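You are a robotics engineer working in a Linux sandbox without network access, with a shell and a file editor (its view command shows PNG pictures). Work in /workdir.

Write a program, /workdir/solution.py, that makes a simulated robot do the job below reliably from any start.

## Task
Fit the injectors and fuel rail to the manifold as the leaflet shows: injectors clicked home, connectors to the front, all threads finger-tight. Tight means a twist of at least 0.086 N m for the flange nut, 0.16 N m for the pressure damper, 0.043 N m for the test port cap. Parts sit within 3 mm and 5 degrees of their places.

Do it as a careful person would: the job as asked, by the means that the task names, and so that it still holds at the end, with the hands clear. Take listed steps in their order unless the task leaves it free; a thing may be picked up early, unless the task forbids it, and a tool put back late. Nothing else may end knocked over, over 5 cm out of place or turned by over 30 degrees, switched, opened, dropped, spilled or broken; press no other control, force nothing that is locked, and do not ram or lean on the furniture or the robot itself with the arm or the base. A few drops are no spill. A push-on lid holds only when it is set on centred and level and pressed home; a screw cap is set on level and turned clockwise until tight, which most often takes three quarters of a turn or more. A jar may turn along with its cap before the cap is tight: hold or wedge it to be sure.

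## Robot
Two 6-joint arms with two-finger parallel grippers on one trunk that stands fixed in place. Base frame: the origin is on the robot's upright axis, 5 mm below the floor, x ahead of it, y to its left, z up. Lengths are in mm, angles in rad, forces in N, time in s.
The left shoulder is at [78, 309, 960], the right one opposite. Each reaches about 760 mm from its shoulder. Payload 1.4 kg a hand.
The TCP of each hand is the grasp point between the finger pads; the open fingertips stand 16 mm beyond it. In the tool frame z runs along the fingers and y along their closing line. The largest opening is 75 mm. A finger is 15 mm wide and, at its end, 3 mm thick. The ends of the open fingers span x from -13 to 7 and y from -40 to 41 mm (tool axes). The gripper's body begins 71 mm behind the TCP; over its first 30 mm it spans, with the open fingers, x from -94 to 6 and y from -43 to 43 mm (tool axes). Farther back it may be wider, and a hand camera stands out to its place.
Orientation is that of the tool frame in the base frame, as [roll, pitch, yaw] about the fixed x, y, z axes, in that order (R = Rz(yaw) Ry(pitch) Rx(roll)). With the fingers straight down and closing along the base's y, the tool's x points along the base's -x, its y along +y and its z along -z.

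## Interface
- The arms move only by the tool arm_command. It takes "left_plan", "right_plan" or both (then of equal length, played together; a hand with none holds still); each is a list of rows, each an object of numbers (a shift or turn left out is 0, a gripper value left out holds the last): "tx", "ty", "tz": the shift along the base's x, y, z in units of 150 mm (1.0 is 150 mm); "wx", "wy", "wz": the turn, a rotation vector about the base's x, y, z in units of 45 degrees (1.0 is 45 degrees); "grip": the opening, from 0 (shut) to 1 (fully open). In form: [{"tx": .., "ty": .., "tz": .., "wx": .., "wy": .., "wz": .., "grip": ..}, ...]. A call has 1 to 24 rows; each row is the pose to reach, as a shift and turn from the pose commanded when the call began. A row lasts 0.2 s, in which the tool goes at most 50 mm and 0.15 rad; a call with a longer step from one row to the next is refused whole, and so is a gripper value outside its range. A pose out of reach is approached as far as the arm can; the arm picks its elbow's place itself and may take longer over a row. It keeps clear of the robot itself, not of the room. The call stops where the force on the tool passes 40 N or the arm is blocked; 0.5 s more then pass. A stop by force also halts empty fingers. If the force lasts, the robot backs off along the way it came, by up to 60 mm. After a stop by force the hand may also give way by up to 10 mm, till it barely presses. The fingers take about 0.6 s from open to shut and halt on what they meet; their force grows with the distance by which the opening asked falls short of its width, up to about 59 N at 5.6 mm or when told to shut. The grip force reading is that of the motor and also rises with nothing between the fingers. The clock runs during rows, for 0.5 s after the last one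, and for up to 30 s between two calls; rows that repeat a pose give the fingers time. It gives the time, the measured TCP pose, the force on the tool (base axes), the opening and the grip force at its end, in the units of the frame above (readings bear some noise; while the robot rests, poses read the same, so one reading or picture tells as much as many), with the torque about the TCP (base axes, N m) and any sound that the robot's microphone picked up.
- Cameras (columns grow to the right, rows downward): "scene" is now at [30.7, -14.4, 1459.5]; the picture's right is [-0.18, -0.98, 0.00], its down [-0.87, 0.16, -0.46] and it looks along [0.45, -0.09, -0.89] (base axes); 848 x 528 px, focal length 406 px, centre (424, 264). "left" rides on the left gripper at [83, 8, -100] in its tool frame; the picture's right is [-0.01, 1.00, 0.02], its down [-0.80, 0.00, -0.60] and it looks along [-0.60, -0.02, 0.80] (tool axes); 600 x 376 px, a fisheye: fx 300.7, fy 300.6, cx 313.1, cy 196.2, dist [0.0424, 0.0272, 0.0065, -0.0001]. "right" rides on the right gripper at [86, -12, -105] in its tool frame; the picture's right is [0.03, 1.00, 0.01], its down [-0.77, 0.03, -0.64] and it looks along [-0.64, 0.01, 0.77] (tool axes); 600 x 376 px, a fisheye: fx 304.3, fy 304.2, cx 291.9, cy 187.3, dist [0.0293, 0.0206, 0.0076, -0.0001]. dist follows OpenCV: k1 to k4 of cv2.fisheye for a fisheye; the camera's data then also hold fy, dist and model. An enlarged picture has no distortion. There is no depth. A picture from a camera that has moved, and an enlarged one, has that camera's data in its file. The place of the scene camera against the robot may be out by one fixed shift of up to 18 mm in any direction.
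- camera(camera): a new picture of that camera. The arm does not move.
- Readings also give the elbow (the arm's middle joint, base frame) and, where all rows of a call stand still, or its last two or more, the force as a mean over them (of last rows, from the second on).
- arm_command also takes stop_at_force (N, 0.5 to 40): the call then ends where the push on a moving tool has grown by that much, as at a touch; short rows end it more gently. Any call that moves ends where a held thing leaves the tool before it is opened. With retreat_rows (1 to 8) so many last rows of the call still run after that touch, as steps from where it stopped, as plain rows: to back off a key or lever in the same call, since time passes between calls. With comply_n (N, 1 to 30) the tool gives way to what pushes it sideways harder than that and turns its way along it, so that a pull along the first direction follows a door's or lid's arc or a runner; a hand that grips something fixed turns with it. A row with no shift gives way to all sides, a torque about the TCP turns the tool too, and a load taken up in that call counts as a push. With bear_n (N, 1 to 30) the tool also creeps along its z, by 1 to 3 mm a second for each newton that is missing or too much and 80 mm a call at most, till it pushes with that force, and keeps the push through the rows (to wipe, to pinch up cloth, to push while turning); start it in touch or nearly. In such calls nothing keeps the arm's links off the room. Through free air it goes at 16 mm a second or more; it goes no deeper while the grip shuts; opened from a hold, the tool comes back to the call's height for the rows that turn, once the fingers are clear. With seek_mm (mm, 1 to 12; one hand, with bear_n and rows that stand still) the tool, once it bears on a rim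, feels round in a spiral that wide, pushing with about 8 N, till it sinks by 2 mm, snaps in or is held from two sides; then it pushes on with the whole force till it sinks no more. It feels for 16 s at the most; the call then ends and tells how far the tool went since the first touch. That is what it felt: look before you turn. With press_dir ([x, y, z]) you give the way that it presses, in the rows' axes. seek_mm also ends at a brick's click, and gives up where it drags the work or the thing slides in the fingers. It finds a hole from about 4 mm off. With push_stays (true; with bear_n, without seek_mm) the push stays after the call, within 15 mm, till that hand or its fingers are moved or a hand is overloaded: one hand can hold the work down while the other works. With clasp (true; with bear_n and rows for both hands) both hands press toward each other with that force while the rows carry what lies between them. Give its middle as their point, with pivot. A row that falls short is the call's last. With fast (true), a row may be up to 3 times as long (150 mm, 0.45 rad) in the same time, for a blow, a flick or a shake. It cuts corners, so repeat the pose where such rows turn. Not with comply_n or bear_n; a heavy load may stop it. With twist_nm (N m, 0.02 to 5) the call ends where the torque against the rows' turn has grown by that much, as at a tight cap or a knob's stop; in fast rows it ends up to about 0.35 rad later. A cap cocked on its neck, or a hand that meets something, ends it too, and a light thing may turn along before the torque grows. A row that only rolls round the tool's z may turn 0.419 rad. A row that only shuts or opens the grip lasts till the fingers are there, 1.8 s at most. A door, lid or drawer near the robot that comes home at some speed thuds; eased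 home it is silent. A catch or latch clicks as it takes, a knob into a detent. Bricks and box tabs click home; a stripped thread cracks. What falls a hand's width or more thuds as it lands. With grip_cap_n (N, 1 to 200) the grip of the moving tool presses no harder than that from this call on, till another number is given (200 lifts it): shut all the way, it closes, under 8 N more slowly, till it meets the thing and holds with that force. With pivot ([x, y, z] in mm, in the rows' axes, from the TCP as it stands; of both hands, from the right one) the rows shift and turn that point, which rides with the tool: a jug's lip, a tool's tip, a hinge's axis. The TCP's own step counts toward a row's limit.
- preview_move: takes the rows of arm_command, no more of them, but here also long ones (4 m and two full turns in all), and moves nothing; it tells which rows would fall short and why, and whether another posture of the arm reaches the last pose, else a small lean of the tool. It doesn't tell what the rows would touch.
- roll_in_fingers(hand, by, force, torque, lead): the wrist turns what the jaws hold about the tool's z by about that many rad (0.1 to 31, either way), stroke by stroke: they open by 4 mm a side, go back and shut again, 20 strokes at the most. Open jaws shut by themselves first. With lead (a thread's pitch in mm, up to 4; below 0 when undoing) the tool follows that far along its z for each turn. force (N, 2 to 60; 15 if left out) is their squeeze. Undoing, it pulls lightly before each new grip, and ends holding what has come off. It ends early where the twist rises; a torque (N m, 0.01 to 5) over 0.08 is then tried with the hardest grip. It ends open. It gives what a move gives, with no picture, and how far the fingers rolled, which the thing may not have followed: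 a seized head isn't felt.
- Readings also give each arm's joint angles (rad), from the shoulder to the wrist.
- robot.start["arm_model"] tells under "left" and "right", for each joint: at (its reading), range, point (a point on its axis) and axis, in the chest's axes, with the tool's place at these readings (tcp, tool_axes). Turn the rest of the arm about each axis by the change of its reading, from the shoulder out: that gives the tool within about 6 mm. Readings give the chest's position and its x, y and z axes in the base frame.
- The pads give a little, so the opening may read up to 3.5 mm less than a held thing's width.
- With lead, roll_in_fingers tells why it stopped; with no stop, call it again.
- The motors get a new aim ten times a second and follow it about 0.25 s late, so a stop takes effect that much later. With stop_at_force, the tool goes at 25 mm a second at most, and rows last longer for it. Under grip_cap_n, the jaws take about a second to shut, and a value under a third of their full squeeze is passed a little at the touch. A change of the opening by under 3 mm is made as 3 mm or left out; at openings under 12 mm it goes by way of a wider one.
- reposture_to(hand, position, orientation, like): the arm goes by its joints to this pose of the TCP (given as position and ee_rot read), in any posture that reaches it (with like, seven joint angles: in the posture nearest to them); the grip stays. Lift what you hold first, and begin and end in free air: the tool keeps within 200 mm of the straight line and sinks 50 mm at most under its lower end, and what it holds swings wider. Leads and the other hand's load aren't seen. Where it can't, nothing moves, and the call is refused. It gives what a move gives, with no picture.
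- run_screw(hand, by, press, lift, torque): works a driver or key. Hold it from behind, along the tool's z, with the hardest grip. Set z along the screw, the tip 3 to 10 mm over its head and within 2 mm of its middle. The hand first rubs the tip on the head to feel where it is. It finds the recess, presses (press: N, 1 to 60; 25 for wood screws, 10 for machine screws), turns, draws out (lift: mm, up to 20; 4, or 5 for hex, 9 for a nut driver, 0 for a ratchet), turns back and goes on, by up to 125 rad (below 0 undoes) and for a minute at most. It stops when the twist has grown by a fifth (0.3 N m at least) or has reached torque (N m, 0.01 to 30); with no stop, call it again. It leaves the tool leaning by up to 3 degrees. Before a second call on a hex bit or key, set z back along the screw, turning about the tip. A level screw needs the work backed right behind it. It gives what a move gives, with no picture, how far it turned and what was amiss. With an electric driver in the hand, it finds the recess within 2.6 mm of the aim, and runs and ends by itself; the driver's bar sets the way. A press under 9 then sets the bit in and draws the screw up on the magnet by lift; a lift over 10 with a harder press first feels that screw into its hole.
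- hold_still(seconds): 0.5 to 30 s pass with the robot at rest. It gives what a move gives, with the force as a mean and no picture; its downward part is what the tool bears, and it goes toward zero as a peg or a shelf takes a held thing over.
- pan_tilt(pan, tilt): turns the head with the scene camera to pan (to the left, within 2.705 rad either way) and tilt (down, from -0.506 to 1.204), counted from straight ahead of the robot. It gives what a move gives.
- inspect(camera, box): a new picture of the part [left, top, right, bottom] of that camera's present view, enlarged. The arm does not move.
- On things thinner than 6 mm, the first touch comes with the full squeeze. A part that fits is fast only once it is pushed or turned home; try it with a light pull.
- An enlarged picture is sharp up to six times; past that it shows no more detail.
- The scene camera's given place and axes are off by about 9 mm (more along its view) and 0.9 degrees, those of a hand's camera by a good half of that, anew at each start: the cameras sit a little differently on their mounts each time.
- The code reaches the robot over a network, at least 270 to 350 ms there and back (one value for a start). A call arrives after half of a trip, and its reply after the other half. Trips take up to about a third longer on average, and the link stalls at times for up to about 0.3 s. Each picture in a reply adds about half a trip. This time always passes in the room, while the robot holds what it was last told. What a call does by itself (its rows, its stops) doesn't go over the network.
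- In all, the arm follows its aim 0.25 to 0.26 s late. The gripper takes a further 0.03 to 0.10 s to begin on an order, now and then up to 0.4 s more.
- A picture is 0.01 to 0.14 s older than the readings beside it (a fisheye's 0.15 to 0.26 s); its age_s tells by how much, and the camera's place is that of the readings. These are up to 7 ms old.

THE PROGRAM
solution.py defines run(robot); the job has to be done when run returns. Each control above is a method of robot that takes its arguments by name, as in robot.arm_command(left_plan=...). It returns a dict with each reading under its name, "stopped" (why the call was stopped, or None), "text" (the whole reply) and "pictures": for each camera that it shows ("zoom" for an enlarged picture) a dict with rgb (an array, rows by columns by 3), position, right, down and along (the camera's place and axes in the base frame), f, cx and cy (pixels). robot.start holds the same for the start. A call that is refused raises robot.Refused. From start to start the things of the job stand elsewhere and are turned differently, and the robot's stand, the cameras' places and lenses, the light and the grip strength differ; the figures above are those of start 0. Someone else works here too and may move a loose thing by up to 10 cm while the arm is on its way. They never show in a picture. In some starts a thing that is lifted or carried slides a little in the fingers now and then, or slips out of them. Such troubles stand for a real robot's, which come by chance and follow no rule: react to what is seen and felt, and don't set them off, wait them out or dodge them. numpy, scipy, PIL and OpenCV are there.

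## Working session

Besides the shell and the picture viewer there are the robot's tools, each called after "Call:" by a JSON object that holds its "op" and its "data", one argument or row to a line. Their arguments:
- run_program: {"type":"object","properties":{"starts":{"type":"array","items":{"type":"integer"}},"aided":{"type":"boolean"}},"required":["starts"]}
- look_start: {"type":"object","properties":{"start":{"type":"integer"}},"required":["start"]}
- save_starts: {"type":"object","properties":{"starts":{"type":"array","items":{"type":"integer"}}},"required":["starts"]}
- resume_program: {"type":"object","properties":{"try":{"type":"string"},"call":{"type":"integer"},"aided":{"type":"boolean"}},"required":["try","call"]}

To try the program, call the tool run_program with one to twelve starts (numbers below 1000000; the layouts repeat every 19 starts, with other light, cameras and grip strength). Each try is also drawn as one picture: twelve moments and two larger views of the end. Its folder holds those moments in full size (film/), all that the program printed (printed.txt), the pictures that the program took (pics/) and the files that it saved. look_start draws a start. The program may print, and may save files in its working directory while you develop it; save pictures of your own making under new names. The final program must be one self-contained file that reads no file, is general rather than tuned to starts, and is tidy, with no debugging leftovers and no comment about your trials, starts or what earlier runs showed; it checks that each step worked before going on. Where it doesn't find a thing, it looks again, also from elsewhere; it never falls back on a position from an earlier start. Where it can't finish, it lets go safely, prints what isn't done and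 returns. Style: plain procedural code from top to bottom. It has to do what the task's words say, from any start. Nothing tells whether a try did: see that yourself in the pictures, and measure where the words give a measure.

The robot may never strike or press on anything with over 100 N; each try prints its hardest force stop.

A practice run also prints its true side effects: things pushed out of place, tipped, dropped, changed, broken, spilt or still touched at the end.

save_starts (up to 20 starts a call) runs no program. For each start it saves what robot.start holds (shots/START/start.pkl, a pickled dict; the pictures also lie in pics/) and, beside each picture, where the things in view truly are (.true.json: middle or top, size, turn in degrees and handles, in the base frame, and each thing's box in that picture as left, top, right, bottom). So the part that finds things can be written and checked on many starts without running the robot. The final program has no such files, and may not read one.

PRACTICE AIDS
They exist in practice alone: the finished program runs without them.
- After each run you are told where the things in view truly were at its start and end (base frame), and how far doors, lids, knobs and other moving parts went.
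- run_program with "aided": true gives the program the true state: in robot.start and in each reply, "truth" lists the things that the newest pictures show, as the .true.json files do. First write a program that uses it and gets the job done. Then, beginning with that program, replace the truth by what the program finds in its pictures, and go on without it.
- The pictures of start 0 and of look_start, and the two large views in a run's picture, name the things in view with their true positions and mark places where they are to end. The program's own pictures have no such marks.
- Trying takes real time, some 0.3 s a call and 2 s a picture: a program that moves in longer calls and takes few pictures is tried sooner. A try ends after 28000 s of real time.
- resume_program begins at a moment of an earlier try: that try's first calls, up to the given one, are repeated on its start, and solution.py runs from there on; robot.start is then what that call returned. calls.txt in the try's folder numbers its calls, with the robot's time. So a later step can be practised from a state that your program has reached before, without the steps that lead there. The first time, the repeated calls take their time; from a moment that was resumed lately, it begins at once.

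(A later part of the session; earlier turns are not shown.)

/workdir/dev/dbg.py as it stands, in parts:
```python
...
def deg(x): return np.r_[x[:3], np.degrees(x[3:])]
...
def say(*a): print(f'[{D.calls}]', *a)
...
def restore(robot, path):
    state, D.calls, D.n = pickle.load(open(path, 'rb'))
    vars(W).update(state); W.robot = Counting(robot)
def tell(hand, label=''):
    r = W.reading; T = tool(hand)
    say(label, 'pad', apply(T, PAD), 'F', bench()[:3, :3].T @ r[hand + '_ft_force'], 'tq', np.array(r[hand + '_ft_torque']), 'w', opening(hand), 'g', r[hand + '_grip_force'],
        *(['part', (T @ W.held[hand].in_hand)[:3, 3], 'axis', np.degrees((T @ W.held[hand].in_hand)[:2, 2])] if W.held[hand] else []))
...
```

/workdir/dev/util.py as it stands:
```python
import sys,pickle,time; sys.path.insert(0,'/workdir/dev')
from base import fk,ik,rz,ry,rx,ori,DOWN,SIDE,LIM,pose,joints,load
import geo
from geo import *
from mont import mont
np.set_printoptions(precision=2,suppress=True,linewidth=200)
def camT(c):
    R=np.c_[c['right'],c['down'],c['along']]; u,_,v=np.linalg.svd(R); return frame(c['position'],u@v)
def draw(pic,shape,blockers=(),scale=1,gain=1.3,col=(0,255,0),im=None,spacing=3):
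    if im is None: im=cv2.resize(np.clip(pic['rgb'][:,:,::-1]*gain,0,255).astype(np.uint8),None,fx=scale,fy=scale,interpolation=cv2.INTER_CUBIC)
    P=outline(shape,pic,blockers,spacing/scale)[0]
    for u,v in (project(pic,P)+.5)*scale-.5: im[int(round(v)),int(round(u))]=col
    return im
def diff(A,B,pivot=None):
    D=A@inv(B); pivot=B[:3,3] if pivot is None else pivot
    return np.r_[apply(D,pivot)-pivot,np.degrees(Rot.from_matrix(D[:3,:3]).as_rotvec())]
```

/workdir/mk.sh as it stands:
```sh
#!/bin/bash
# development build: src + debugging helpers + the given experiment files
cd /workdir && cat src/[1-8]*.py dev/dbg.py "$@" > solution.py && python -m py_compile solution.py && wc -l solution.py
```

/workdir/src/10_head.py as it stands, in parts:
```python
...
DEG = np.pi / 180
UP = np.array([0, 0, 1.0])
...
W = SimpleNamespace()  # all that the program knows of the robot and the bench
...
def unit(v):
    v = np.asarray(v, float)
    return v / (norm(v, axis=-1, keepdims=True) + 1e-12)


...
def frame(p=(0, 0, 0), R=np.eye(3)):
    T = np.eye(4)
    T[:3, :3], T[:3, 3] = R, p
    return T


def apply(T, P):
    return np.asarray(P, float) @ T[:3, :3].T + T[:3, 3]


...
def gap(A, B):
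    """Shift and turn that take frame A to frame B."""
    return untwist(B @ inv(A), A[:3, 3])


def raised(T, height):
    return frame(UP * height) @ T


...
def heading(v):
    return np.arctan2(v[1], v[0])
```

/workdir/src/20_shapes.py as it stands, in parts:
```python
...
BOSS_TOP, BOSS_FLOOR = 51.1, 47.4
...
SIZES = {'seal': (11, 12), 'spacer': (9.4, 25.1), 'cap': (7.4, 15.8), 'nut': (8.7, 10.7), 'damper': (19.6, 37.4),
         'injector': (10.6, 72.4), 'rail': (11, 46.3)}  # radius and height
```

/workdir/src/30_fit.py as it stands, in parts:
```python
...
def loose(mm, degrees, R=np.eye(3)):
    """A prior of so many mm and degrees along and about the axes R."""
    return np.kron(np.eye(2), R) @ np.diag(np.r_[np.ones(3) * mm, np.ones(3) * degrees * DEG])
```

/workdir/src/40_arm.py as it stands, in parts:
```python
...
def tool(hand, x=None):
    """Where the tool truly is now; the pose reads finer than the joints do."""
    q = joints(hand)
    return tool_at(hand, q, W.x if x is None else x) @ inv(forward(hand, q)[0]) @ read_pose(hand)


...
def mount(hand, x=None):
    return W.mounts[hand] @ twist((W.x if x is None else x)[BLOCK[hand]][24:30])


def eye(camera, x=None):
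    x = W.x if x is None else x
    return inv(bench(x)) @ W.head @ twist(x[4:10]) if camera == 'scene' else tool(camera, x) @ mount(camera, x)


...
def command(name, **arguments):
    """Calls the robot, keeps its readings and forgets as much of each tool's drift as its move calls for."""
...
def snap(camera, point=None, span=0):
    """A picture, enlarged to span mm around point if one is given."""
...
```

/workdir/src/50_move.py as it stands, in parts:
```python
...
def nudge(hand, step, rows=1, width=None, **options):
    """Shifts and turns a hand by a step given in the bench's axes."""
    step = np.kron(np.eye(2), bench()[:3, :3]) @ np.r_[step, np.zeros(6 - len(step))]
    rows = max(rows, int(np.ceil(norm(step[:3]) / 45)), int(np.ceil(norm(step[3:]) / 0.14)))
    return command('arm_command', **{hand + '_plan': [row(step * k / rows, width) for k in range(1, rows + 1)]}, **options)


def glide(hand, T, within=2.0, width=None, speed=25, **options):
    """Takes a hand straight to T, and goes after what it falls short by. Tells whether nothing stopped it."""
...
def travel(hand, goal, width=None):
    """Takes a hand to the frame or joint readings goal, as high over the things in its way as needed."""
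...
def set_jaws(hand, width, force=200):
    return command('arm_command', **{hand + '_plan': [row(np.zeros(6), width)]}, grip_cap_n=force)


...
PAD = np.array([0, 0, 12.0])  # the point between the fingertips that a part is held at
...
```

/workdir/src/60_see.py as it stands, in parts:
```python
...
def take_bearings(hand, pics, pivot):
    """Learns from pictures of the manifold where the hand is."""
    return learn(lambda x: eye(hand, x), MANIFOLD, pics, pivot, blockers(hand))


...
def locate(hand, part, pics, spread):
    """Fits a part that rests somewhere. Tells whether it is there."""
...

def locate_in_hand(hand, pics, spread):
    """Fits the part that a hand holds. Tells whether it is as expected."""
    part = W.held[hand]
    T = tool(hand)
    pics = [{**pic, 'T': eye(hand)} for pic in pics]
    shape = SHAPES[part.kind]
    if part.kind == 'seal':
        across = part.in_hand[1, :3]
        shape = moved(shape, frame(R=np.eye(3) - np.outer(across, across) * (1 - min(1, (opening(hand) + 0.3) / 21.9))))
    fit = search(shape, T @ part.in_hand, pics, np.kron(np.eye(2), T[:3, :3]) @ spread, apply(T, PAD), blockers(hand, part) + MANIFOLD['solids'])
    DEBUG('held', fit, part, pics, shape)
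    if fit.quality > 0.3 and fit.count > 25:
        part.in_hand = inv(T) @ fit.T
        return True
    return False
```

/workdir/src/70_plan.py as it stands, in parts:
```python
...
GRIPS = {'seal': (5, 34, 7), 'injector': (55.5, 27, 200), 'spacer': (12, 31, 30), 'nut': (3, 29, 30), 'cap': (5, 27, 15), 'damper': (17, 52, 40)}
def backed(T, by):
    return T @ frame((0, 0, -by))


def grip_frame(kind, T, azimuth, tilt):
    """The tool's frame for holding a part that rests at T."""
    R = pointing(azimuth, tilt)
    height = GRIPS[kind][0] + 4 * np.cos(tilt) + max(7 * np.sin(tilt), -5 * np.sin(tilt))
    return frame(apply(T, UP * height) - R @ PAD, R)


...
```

View /workdir/pics/v.png

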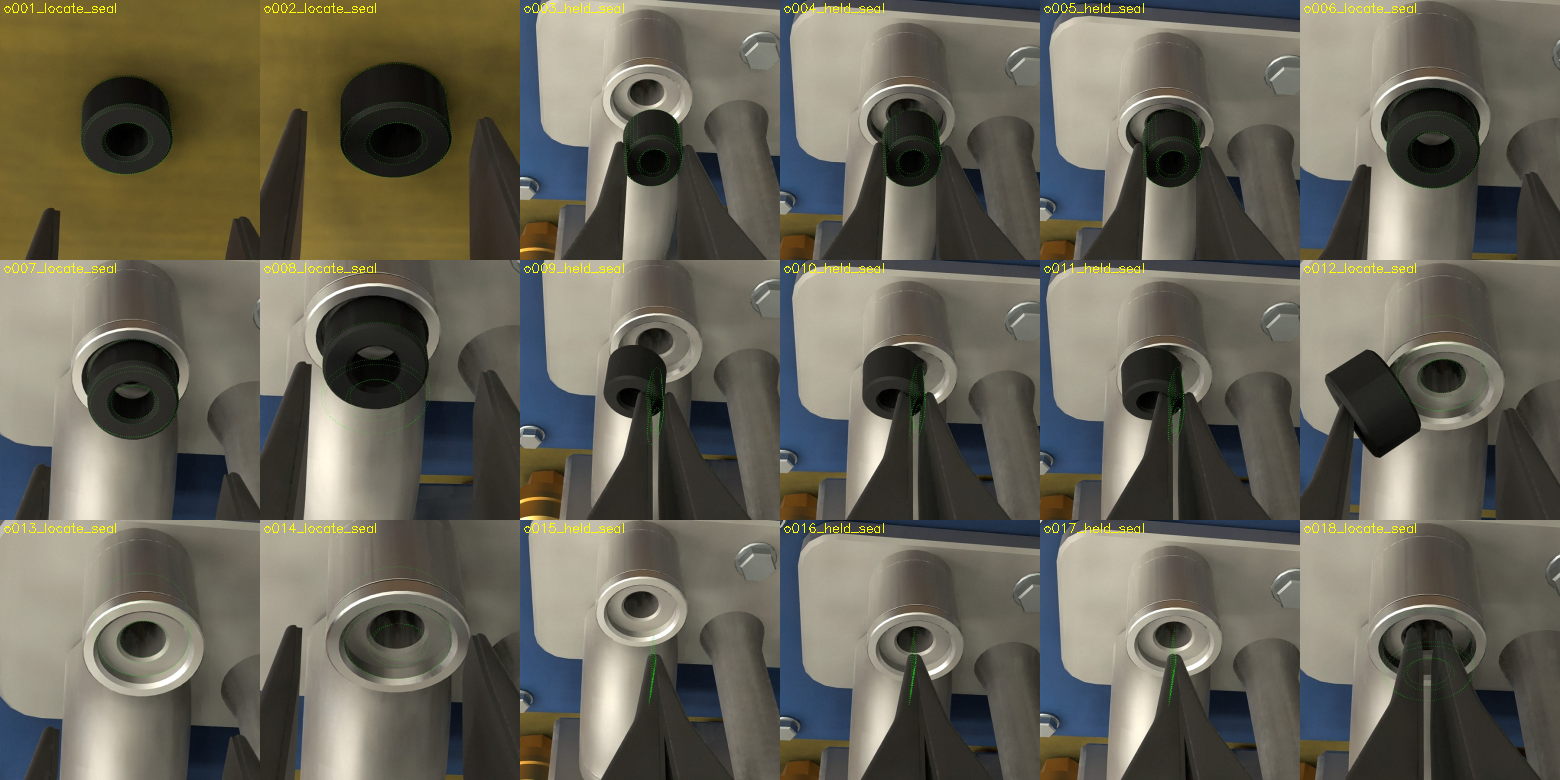

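```bash
cd /workdir && cat dev/ba.py; cat dev/m7.py; python - <<'E'
import cv2,numpy as np,glob
np.set_printoptions(linewidth=220)
for f,row,c0,c1 in [('runs/009_start3/pics/065_zoom.png',290,185,215),('runs/009_start3/pics/065_zoom.png',290,395,425)]:
    im=cv2.imread(f).astype(float); print(im[row-3:row+4,c0:c1,1].mean(0).round().astype(int))
print(sorted(glob.glob('runs/011_start4/pics/*zoom.png'))[:12])
E
```

```text
from util import *
from scipy.spatial import cKDTree
def bundle(build,p,free,views,widths,blockers=lambda v:(),prior=3.0,verbose=True):
    """views: list of dict(T=body pose in the pictures' world, pics=[...]); each has a free pose with prior v['prior'] about v['pivot']"""
    p=dict(p); p0=dict(p)
    for width in widths:
        cache={}; data=[]
        def get(pic):
            w=pic.get('w')
            if w not in cache:
                b=build if w is None else lambda p:build(p,w)
                geo.SOLIDS=True; S=b(p); geo.SOLIDS=False
                cache[w]=S,np.array([(b({**p,k:p[k]+1e-3})['edges'][:,:2]-S['edges'][:,:2])/1e-3 for k in free]); geo.SOLIDS=True
            return cache[w]
        for v in views:
            Js=[];Jp=[];O=[];St=[]
            for pic in v['pics']:
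                S,dE=get(pic); placed=moved(S,v['T'])
                P,t,i,sh=outline(placed,pic,blockers(v))
                if not len(P): continue
                uv,n,rate=linearise(pic,P,t,v['pivot']); o,s=edge_peaks(pic,uv,n,int(3*width+1))
                J=np.einsum('ni,nij->nj',n,rate); pic.pop('tones',None)
                tree=cKDTree(project(pic,outline(placed,pic,blockers(v),1.5)[0])); a,b=np.nonzero(s>0)
                near=tree.query(uv[a]+o[a,b][:,None]*n[a])[0]; s[a,b]*=near>np.abs(o[a,b])-0.3
                dP=(dE[:,i,0]*(1-sh)[:,None]+dE[:,i,1]*sh[:,None])@v['T'][:3,:3].T
                Js.append(J@v['prior']); Jp.append(np.einsum('nj,knj->nk',J[:,:3],dP)); O.append(o); St.append(s)
            data.append([np.concatenate(a) for a in (Js,Jp,O,St)] if Js else None)
        dp=np.zeros(len(free)); dx=[np.zeros(v['prior'].shape[1]) for v in views]
        for it in range(8):
            H=np.eye(len(free))/prior**2; b=-np.array([p[k]-p0[k] for k in free])/prior**2; keep=[]; q=[]
            for d,x in zip(data,dx):
                if d is None: keep.append(None); q.append(0); continue
                Js,Jp,O,St=d
                aim,w,best=match(O,St,Js@x+Jp@dp,width); w=w/(3*width)**2; q.append(best.mean())
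                A=np.linalg.inv(Js.T@(Js*w[:,None])+np.eye(len(x))); B=Js.T@(Jp*w[:,None]); g=Js.T@(w*aim)
                H+=Jp.T@(Jp*w[:,None])-B.T@A@B; b+=Jp.T@(w*aim)-B.T@A@g; keep.append((A,B,g))
            dp=np.linalg.solve(H,b); dx=[x if k is None else k[0]@(k[2]-k[1]@dp) for k,x in zip(keep,dx)]
        for k,d in zip(free,dp): p[k]+=d
        for v,x,qq in zip(views,dx,q):
            D=twist(v['prior']@x,v['pivot']); v['T']=D@v['T']; v['q']=qq
        if verbose: print('width',width,'q',round(np.mean(q),3),round(np.min(q),3),'step',np.abs(dp).max().round(2))
    sd=np.sqrt(np.diag(np.linalg.inv(H)))
    if verbose: print('dict('+', '.join(f'{k}={p[k]:.2f}' for k in p)+')'); print('loose:',{k:round(float(s),2) for k,s in zip(free,sd) if s>.15})
    return p

def clean(c):
    for k in list(c):
        if k=='tones' or k[0]=='maps': del c[k]
from model import *
from ba import *
import json
q,views=pickle.load(open('dev/ba5.pkl','rb')); ims=[]; res={}
old=pickle.load(open('dev/parts.pkl','rb'))
for name,(fn,p) in list(PARTS.items())[3::2]:
    p=old[name]; res=old
    S=fn(p); V=[]; seen={}
    for v in views:
        if v['run'][:3]!='006' or v['q']<.38: continue
        c=v['pics'][1]
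        for t in c['r']['truth'] if 0 else json.load(open(f"shots/{v['run'][9:]}/pics/000_scene.true.json"))['things']:
            if t['name']!=name: continue
            C=apply(inv(v['M']),t['centre']); yaw=np.radians(t['yaw']-RUNS[v['run']][1]); W=frame([C[0],C[1],-.5],rz(yaw))
            if np.linalg.norm(C[:2]-c['target'][:2]-[-12,-7])>12: continue
            if name=='orange injector':
                W=frame([C[0],C[1],4.5],rz(yaw-np.pi/2))@frame([-8,0,0])
                if t['tilt']: W=frame([C[0],C[1],10],rz(np.radians(-125))@ry(-np.pi/2)@rz(0)@np.eye(3) if 0 else np.c_[rz(np.radians(-35))@[0,1,0],rz(np.radians(-35))@[0,0,-1],rz(np.radians(-35))@[-1,0,0]])@frame([-8,0,-37])
            T=v['T']@W; piv=apply(T,[0,0,p['h']/2]); A=np.kron(np.eye(2),v['T'][:3,:3])
            pr=A@(loose([2.5,2.5,.5],[.2,.2,8]) if not t['tilt'] else loose([4,4,1],[8,8,8]))
            T,qq,n=search(S,T,[c],pr,piv,hand_blockers(v))
            seen.setdefault((v['run'],tuple(t['centre'])),[]).append(np.r_[diff(inv(v['T'])@T,W),qq])
            V.append(dict(T=T,pics=[c],pivot=piv,prior=A@loose([.3,.3,.3],[.3,.3,1] if not t['tilt'] else 1)))
    for k,a in seen.items(): print(name,k,len(a),np.median(a,0),np.std(a,0)[:3])
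    p=bundle(fn,p,[k for k in p],V,[5,4,3,3,2,2,1.5,1.5,1],hand_blockers,prior=.7,verbose=False)
    print('dict('+', '.join(f'{k}={v:.2f}' for k,v in p.items())+')'); res[name]=p
    for v in (V[:1] if name!='orange injector' else V[::max(1,len(V)//4)][:5]):
        c=v['pics'][0]; u,w=project(c,v['pivot'])[0].astype(int); r=int(c['f']*(p['h']*.55+8)/np.linalg.norm(v['pivot']-c['T'][:3,3]))
        im=cv2.copyMakeBorder(draw(c,moved(fn(p),v['T']),spacing=2),400,400,400,400,0)
        ims.append(im[400+w-r:400+w+r,400+u-r:400+u+r][::-1,::-1])
mont(ims,'pics/v.png',5,360,360); pickle.dump(res,open('dev/parts.pkl','wb'))
[61 60 60 60 60 60 60 60 59 59 59 59 58 42 18 11 13 13 14 14 15 14 16 18 17 19 19 19 18 18]
[24 23 25 23 23 22 21 19 17 18 17 15 14 13 26 52 67 65 63 64 64 64 64 63 64 65 64 65 65 65]
['runs/011_start4/pics/054_zoom.png', 'runs/011_start4/pics/058_zoom.png', 'runs/011_start4/pics/064_zoom.png', 'runs/011_start4/pics/071_zoom.png', 'runs/011_start4/pics/074_zoom.png', 'runs/011_start4/pics/082_zoom.png', 'runs/011_start4/pics/086_zoom.png', 'runs/011_start4/pics/094_zoom.png', 'runs/011_start4/pics/100_zoom.png', 'runs/011_start4/pics/107_zoom.png', 'runs/011_start4/pics/112_zoom.png', 'runs/011_start4/pics/118_zoom.png']
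```

```bash
cd /workdir && python - <<'E'
s=open('src/60_see.py').read()
s=s.replace('''def locate_in_hand(hand, pics, spread):''','''def locate_in_hand(hand, pics, spread):''')
open('src/60_see.py','w').write(s)
E
cat > dev/sk.py <<'E'
def spin(kind): return {'injector': 12, 'nut': 20, 'damper': 20}.get(kind, 0.01)
def pick(hand, part, a, tilt, lift=30, lean=0.4):
    low, width, force = GRIPS[part.kind]
    travel(hand, backed(grip_frame(part.kind, part.T, a, tilt), 40), width)
    mid = apply(part.T, (0, 0, SIZES[part.kind][1] / 2))
    pics = [snap(hand), snap(hand, mid, 50 + SIZES[part.kind][1])]
    take_bearings(hand, pics[:1], mid)
    assert locate(hand, part, pics[1:], loose([5, 5, 2], [lean, lean, spin(part.kind)]))
    T = grip_frame(part.kind, part.T, a, tilt)
    glide(hand, backed(T, 10), 4); glide(hand, T, 1); say('grasp err', deg(gap(tool(hand), T)))
    assert locate(hand, part, [snap(hand, mid, 40 + SIZES[part.kind][1])], loose(2, [1, 1, spin(part.kind) / 4]))
    set_jaws(hand, 0, force); tell(hand, 'shut')
    part.in_hand = inv(tool(hand)) @ part.T
    R = Rotation.from_rotvec([np.arcsin(-part.in_hand[1, 2]) * np.sign(-part.in_hand[2, 2]), 0, 0]).as_matrix()
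    part.in_hand = frame(PAD - R @ PAD, R) @ part.in_hand
    part.in_hand[1, 3] = 0; part.T = None; W.held[hand] = part
    nudge(hand, UP * lift, 3); tell(hand, 'up')
def in_hand_spread(hand, kind, mm, degrees):
    ray = unit(PAD - mount(hand)[:3, 3]); S = loose([mm, .4, mm], degrees)
    if kind == 'seal': S[:3, :3] = (np.eye(3) - 0.9 * np.outer(ray, ray)) @ S[:3, :3]
    return S
def hover(hand, goal, a, tilt, height, keyed=False):
    part = W.held[hand]
    travel(hand, raised(grip_frame(part.kind, goal, a, tilt), height + 12))
    for k in range(3):
        pics = ([snap(hand)] if k < 1 else []) + [snap(hand, apply(tool(hand) @ part.in_hand, (0, 0, SIZES[part.kind][1] / 2 - 8)), 65 + SIZES[part.kind][1])]
        take_bearings(hand, pics, goal[:3, 3])
        assert locate_in_hand(hand, pics[-1:], in_hand_spread(hand, part.kind, 1, [.7, 2, spin(part.kind) / 4]))
        now = tool(hand) @ part.in_hand
        want = raised(goal, height) if keyed else frame(goal[:3, 3] + UP * height, Rotation.from_rotvec(np.cross(now[:3, 2], UP)).as_matrix() @ now[:3, :3])
        say('hover err', deg(gap(now, want)))
        if k < 2: glide(hand, want @ inv(part.in_hand), 0.6)
    tell(hand, 'hover')
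def bear(hand, force, rows=6, **k):
    return command('arm_command', **{hand + '_plan': [row(np.zeros(6))] * rows}, bear_n=force, press_dir=[0, 0, -1], **k)
def let_go(hand, goal):
    part = W.held[hand]
    part.T = tool(hand) @ part.in_hand; part.T[:3, 3] = goal[:3, 3]; W.held[hand] = None
    set_jaws(hand, GRIPS[part.kind][1]); tell(hand, 'open')
    return part
def check(hand, part, lean=5):
    mid = apply(part.T, (0, 0, SIZES[part.kind][1] / 2))
    pics = [snap(hand), snap(hand, mid, 50 + SIZES[part.kind][1])]; take_bearings(hand, pics, mid); ok = locate(hand, part, pics[1:], loose([1.5, 1.5, 3], [lean, lean, spin(part.kind) / 2]))
    say('CHECK', part.kind, ok, part.T[:3, 3], 'tilt', np.degrees(part.T[:2, 2]), 'yaw', round(np.degrees(heading(part.T[:3, 0])), 1)); return ok
def spiral(hand, force, radius, turns=2, rows=22):
    a = np.linspace(0, 2 * np.pi * turns, rows); r = radius * np.sin(np.linspace(0, np.pi, rows)) ** 0.7
    plan = [row(np.r_[ri * np.cos(ai), ri * np.sin(ai), 0, 0, 0, 0]) for ri, ai in zip(np.nan_to_num(r), a)]
    return command('arm_command', **{hand + '_plan': plan}, bear_n=force, press_dir=[0, 0, -1])
E
cat > dev/x2.py <<'E'
def run(robot):
    restore(robot, '/workdir/runs/010_start4/ck_cal.pkl')
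    goal = frame((0, -132, BOSS_FLOOR))
    part = [p for p in W.parts if p.kind == 'seal'][3]
    hand, a, tilt = 'right', 0.0, 10 * DEG
    for mode, grip, off in [('bear', 10, (0, 0)), ('spiral', 12, (0, 1.2)), ('spiral', 12, (1.2, 0)), ('seek', 22, (1.2, 0)), ('seek', 22, (-1, -1)), ('spiral', 12, (-1.2, 0)), ('bear', 10, (0, 0)), ('bear', 10, (0, 0))]:
        say('=====', mode, off)
        GRIPS['seal'] = (5, 34, grip)
        pick(hand, part, a, tilt)
        hover(hand, frame((*off, 0)) @ goal, a, tilt, 6)
        if mode == 'bear': bear(hand, 4)
        elif mode == 'spiral': bear(hand, 3); tell(hand, 'touch'); spiral(hand, 3, 2.5)
        else: bear(hand, 8, seek_mm=3)
        tell(hand, mode)
        bear(hand, 1); tell(hand, 'unload')
        let_go(hand, goal)
        glide(hand, raised(grip_frame('seal', goal, a, tilt), 14), 5); assert check(hand, part)
E
./mk.sh dev/sk.py dev/x2.py
```

```text
983 solution.py
```

Call:
{"op": "resume_program", "data": {
  "try": "010_start4",
  "call": 40
}}

```text
start 4: the program crashed; ended at 119 s after 39 calls; force stops 0; side effects: inj seal3 is still touched; picture: runs/012_start4/film.png
truly, at the start (base frame, mm): injector seal middle [435.0, -188.0, 749.0], turned -23.0 degrees; injector seal middle [370.0, -321.0, 749.0], turned 144.0 degrees; injector seal middle [607.0, 305.0, 749.0], turned -89.0 degrees; injector seal middle [453.0, -264.0, 749.0], turned 109.0 degrees; fuel rail middle [331.0, 50.0, 771.0], turned -91.0 degrees; rail spacer middle [620.0, -113.0, 755.0], turned -72.0 degrees; orange injector middle [367.0, 297.0, 785.0], turned -161.0 degrees; orange injector middle [415.0, 297.0, 785.0], turned -173.0 degrees; orange injector middle [458.0, 296.0, 785.0],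 turned -155.0 degrees; orange injector middle [506.0, 296.0, 785.0], turned -169.0 degrees; flange nut middle [568.0, 496.0, 748.0], turned 116.0 degrees; flange nut middle [360.0, 474.0, 748.0], turned -111.0 degrees; pressure damper middle [566.0, -135.0, 761.0], turned -78.0 degrees; test port cap middle [389.0, 456.0, 751.0], turned -155.0 degrees
truly, at the end (base frame, mm): injector seal middle [435.0, -188.0, 749.0], turned -23.0 degrees; injector seal middle [370.0, -321.0, 749.0], turned 144.0 degrees; injector seal middle [607.0, 305.0, 749.0], turned -89.0 degrees; injector seal middle [414.0, -87.0, 822.0], turned 110.0 degrees; fuel rail middle [331.0, 50.0, 771.0], turned -91.0 degrees; orange injector middle [367.0, 297.0, 785.0], turned -161.0 degrees; orange injector middle [415.0, 297.0, 785.0], turned -173.0 degrees; orange injector middle [458.0, 296.0, 785.0], turned -155.0 degrees; orange injector middle [506.0, 296.0, 785.0], turned -169.0 degrees; flange nut middle [568.0, 496.0, 748.0], turned 116.0 degrees; flange nut middle [360.0, 474.0, 748.0], turned -111.0 degrees; pressure damper middle [566.0, -135.0, 761.0], turned -78.0 degrees; test port cap middle [389.0, 456.0, 751.0], turned -155.0 degrees; leaflet middle [792.0, 67.0, 875.0], turned -91.0 degrees
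 q=0.56 n=386 [ 0.04  0.23  0.02 -0.36 -0.23  0.  ] sd [0.07 0.04 0.07]
[51] hover err [  0.51   0.91 -13.1   -0.39   0.09  -0.  ]
  [53] learn q=0.58 n=1211 |x|=4.9 [-0.92  1.34 -0.54  0.03  0.04  0.05] sd [0.07 0.03 0.1 ] 
  [53] held seal o4 q=0.56 n=385 [ 0.04  0.03 -0.01 -0.08  0.03  0.  ] sd [0.07 0.04 0.07]
[53] hover err [-0.51  1.44 -0.24 -0.03  0.01  0.  ]
  [58] held seal o5 q=0.56 n=382 [-0.   -0.06 -0.01 -0.06 -0.03  0.  ] sd [0.07 0.04 0.07]
[58] hover err [ 0.59 -0.13  1.5   0.29 -0.24  0.  ]
[58] hover pad [   0.78 -131.91   63.26] F [ 0.51 -0.49 -0.2 ] tq [-0.02  0.03  0.  ] w 20.1 g 6.8 part [  -0.59 -131.87   51.9 ] axis [0.24 0.29]
[59] bear pad [   0.53 -132.88   61.4 ] F [1.3  0.02 6.3 ] tq [ 0.02  0.05 -0.03] w 20.1 g 7.3 part [  -0.87 -132.84   50.04] axis [0.35 0.29]
[60] unload pad [   0.54 -132.68   61.68] F [1.38 0.92 2.3 ] tq [-0.02  0.04  0.  ] w 20.1 g 7.0 part [  -0.83 -132.64   50.32] axis [0.24 0.29]
[61] open pad [  -0.07 -135.96   61.07] F [ 0.81 -0.79  2.4 ] tq [ 0.09  0.01 -0.08] w 34.0 g 0.0
  [64] locate seal o6 q=0.68 n=504 [-1.01 -0.42  3.24 -0.13  0.96  0.  ] [  -1.01 -132.42   50.64]
[64] CHECK seal True [  -1.01 -132.42   50.64] tilt [1.2  0.41] yaw 110.1
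[64] ===== spiral (0, 1.2)
  [67] locate seal o7 q=0.70 n=526 [ 0.18  0.51  0.46 -0.11 -0.03  0.  ] [  -0.82 -131.9    51.1 ]
[73] grasp err [ 3.03  0.08  0.02 -0.46 -1.1  -0.33]
  [74] locate seal o8 q=0.71 n=518 [-1.49 -3.27 -8.04 -0.69  0.96 -0.  ] [  -2.31 -135.18   43.06]
[75] shut pad [   2.59 -132.69   53.75] F [-0.41  0.29 13.2 ] tq [-0.01  0.16  0.01] w 20.1 g 10.9
[76] up pad [   6.55 -132.34   75.62] F [ 0.41 -0.79 -0.5 ] tq [0.04 0.02 0.04] w 19.8 g 10.2 part [   1.88 -132.39   64.8 ] axis [1.11 0.6 ]
  [79] held seal o9 q=0.17 n=440 [ 1.03 -0.53  1.19  0.27 -1.22 -0.  ] sd [0.08 0.05 0.08]
Traceback (most recent call last):
  File "solution.py", line 976, in run
    hover(hand, frame((*off, 0)) @ goal, a, tilt, 6)
    ~~~~~^^^^^^^^^^^^^^^^^^^^^^^^^^^^^^^^^^^^^^^^^^^
  File "solution.py", line 946, in hover
    assert locate_in_hand(hand, pics[-1:], in_hand_spread(hand, part.kind, 1, [.7, 2, spin(part.kind) / 4]))
           ~~~~~~~~~~~~~~^^^^^^^^^^^^^^^^^^^^^^^^^^^^^^^^^^^^^^^^^^^^^^^^^^^^^^^^^^^^^^^^^^^^^^^^^^^^^^^^^^^
AssertionError
```

```bash
cd /workdir && d=$(ls -d runs/* | tail -1); grep -v "locate\|shut\| up \|grasp\|hover err" $d/printed.txt | cut -c1-170 | head -n 90
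```

```text
[40] ===== bear (0, 0)
  [51] held seal o3 q=0.56 n=386 [ 0.04  0.23  0.02 -0.36 -0.23  0.  ] sd [0.07 0.04 0.07]
  [53] learn q=0.58 n=1211 |x|=4.9 [-0.92  1.34 -0.54  0.03  0.04  0.05] sd [0.07 0.03 0.1 ] 
  [53] held seal o4 q=0.56 n=385 [ 0.04  0.03 -0.01 -0.08  0.03  0.  ] sd [0.07 0.04 0.07]
  [58] held seal o5 q=0.56 n=382 [-0.   -0.06 -0.01 -0.06 -0.03  0.  ] sd [0.07 0.04 0.07]
[58] hover pad [   0.78 -131.91   63.26] F [ 0.51 -0.49 -0.2 ] tq [-0.02  0.03  0.  ] w 20.1 g 6.8 part [  -0.59 -131.87   51.9 ] axis [0.24 0.29]
[59] bear pad [   0.53 -132.88   61.4 ] F [1.3  0.02 6.3 ] tq [ 0.02  0.05 -0.03] w 20.1 g 7.3 part [  -0.87 -132.84   50.04] axis [0.35 0.29]
[60] unload pad [   0.54 -132.68   61.68] F [1.38 0.92 2.3 ] tq [-0.02  0.04  0.  ] w 20.1 g 7.0 part [  -0.83 -132.64   50.32] axis [0.24 0.29]
[61] open pad [  -0.07 -135.96   61.07] F [ 0.81 -0.79  2.4 ] tq [ 0.09  0.01 -0.08] w 34.0 g 0.0
[64] CHECK seal True [  -1.01 -132.42   50.64] tilt [1.2  0.41] yaw 110.1
[64] ===== spiral (0, 1.2)
  [79] held seal o9 q=0.17 n=440 [ 1.03 -0.53  1.19  0.27 -1.22 -0.  ] sd [0.08 0.05 0.08]
Traceback (most recent call last):
  File "solution.py", line 976, in run
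    hover(hand, frame((*off, 0)) @ goal, a, tilt, 6)
    ~~~~~^^^^^^^^^^^^^^^^^^^^^^^^^^^^^^^^^^^^^^^^^^^
  File "solution.py", line 946, in hover
AssertionError
```

```bash
cd /workdir && ls && wc -l src/*.py dev/*.py
```

```text
__pycache__
dev
mk.sh
pics
runs
shots
solution.py
src
start0
    79 src/10_head.py
   127 src/20_shapes.py
   177 src/30_fit.py
   158 src/40_arm.py
   169 src/50_move.py
    74 src/60_see.py
    49 src/70_plan.py
    48 dev/ba.py
    79 dev/base.py
    85 dev/dbg.py
    19 dev/e1.py
    27 dev/e2.py
    63 dev/e3.py
    19 dev/f1.py
   230 dev/geo.py
    14 dev/k1.py
    52 dev/k2.py
    11 dev/k3.py
    12 dev/lib.py
    21 dev/m1.py
    11 dev/m2.py
    22 dev/m3.py
    13 dev/m4.py
    23 dev/m5.py
    22 dev/m6.py
    31 dev/m7.py
    82 dev/model.py
    13 dev/mont.py
     9 dev/r1.py
    48 dev/sk.py
    22 dev/t.py
    16 dev/util.py
    59 dev/x1.py
    17 dev/x2.py
  1901 total
```

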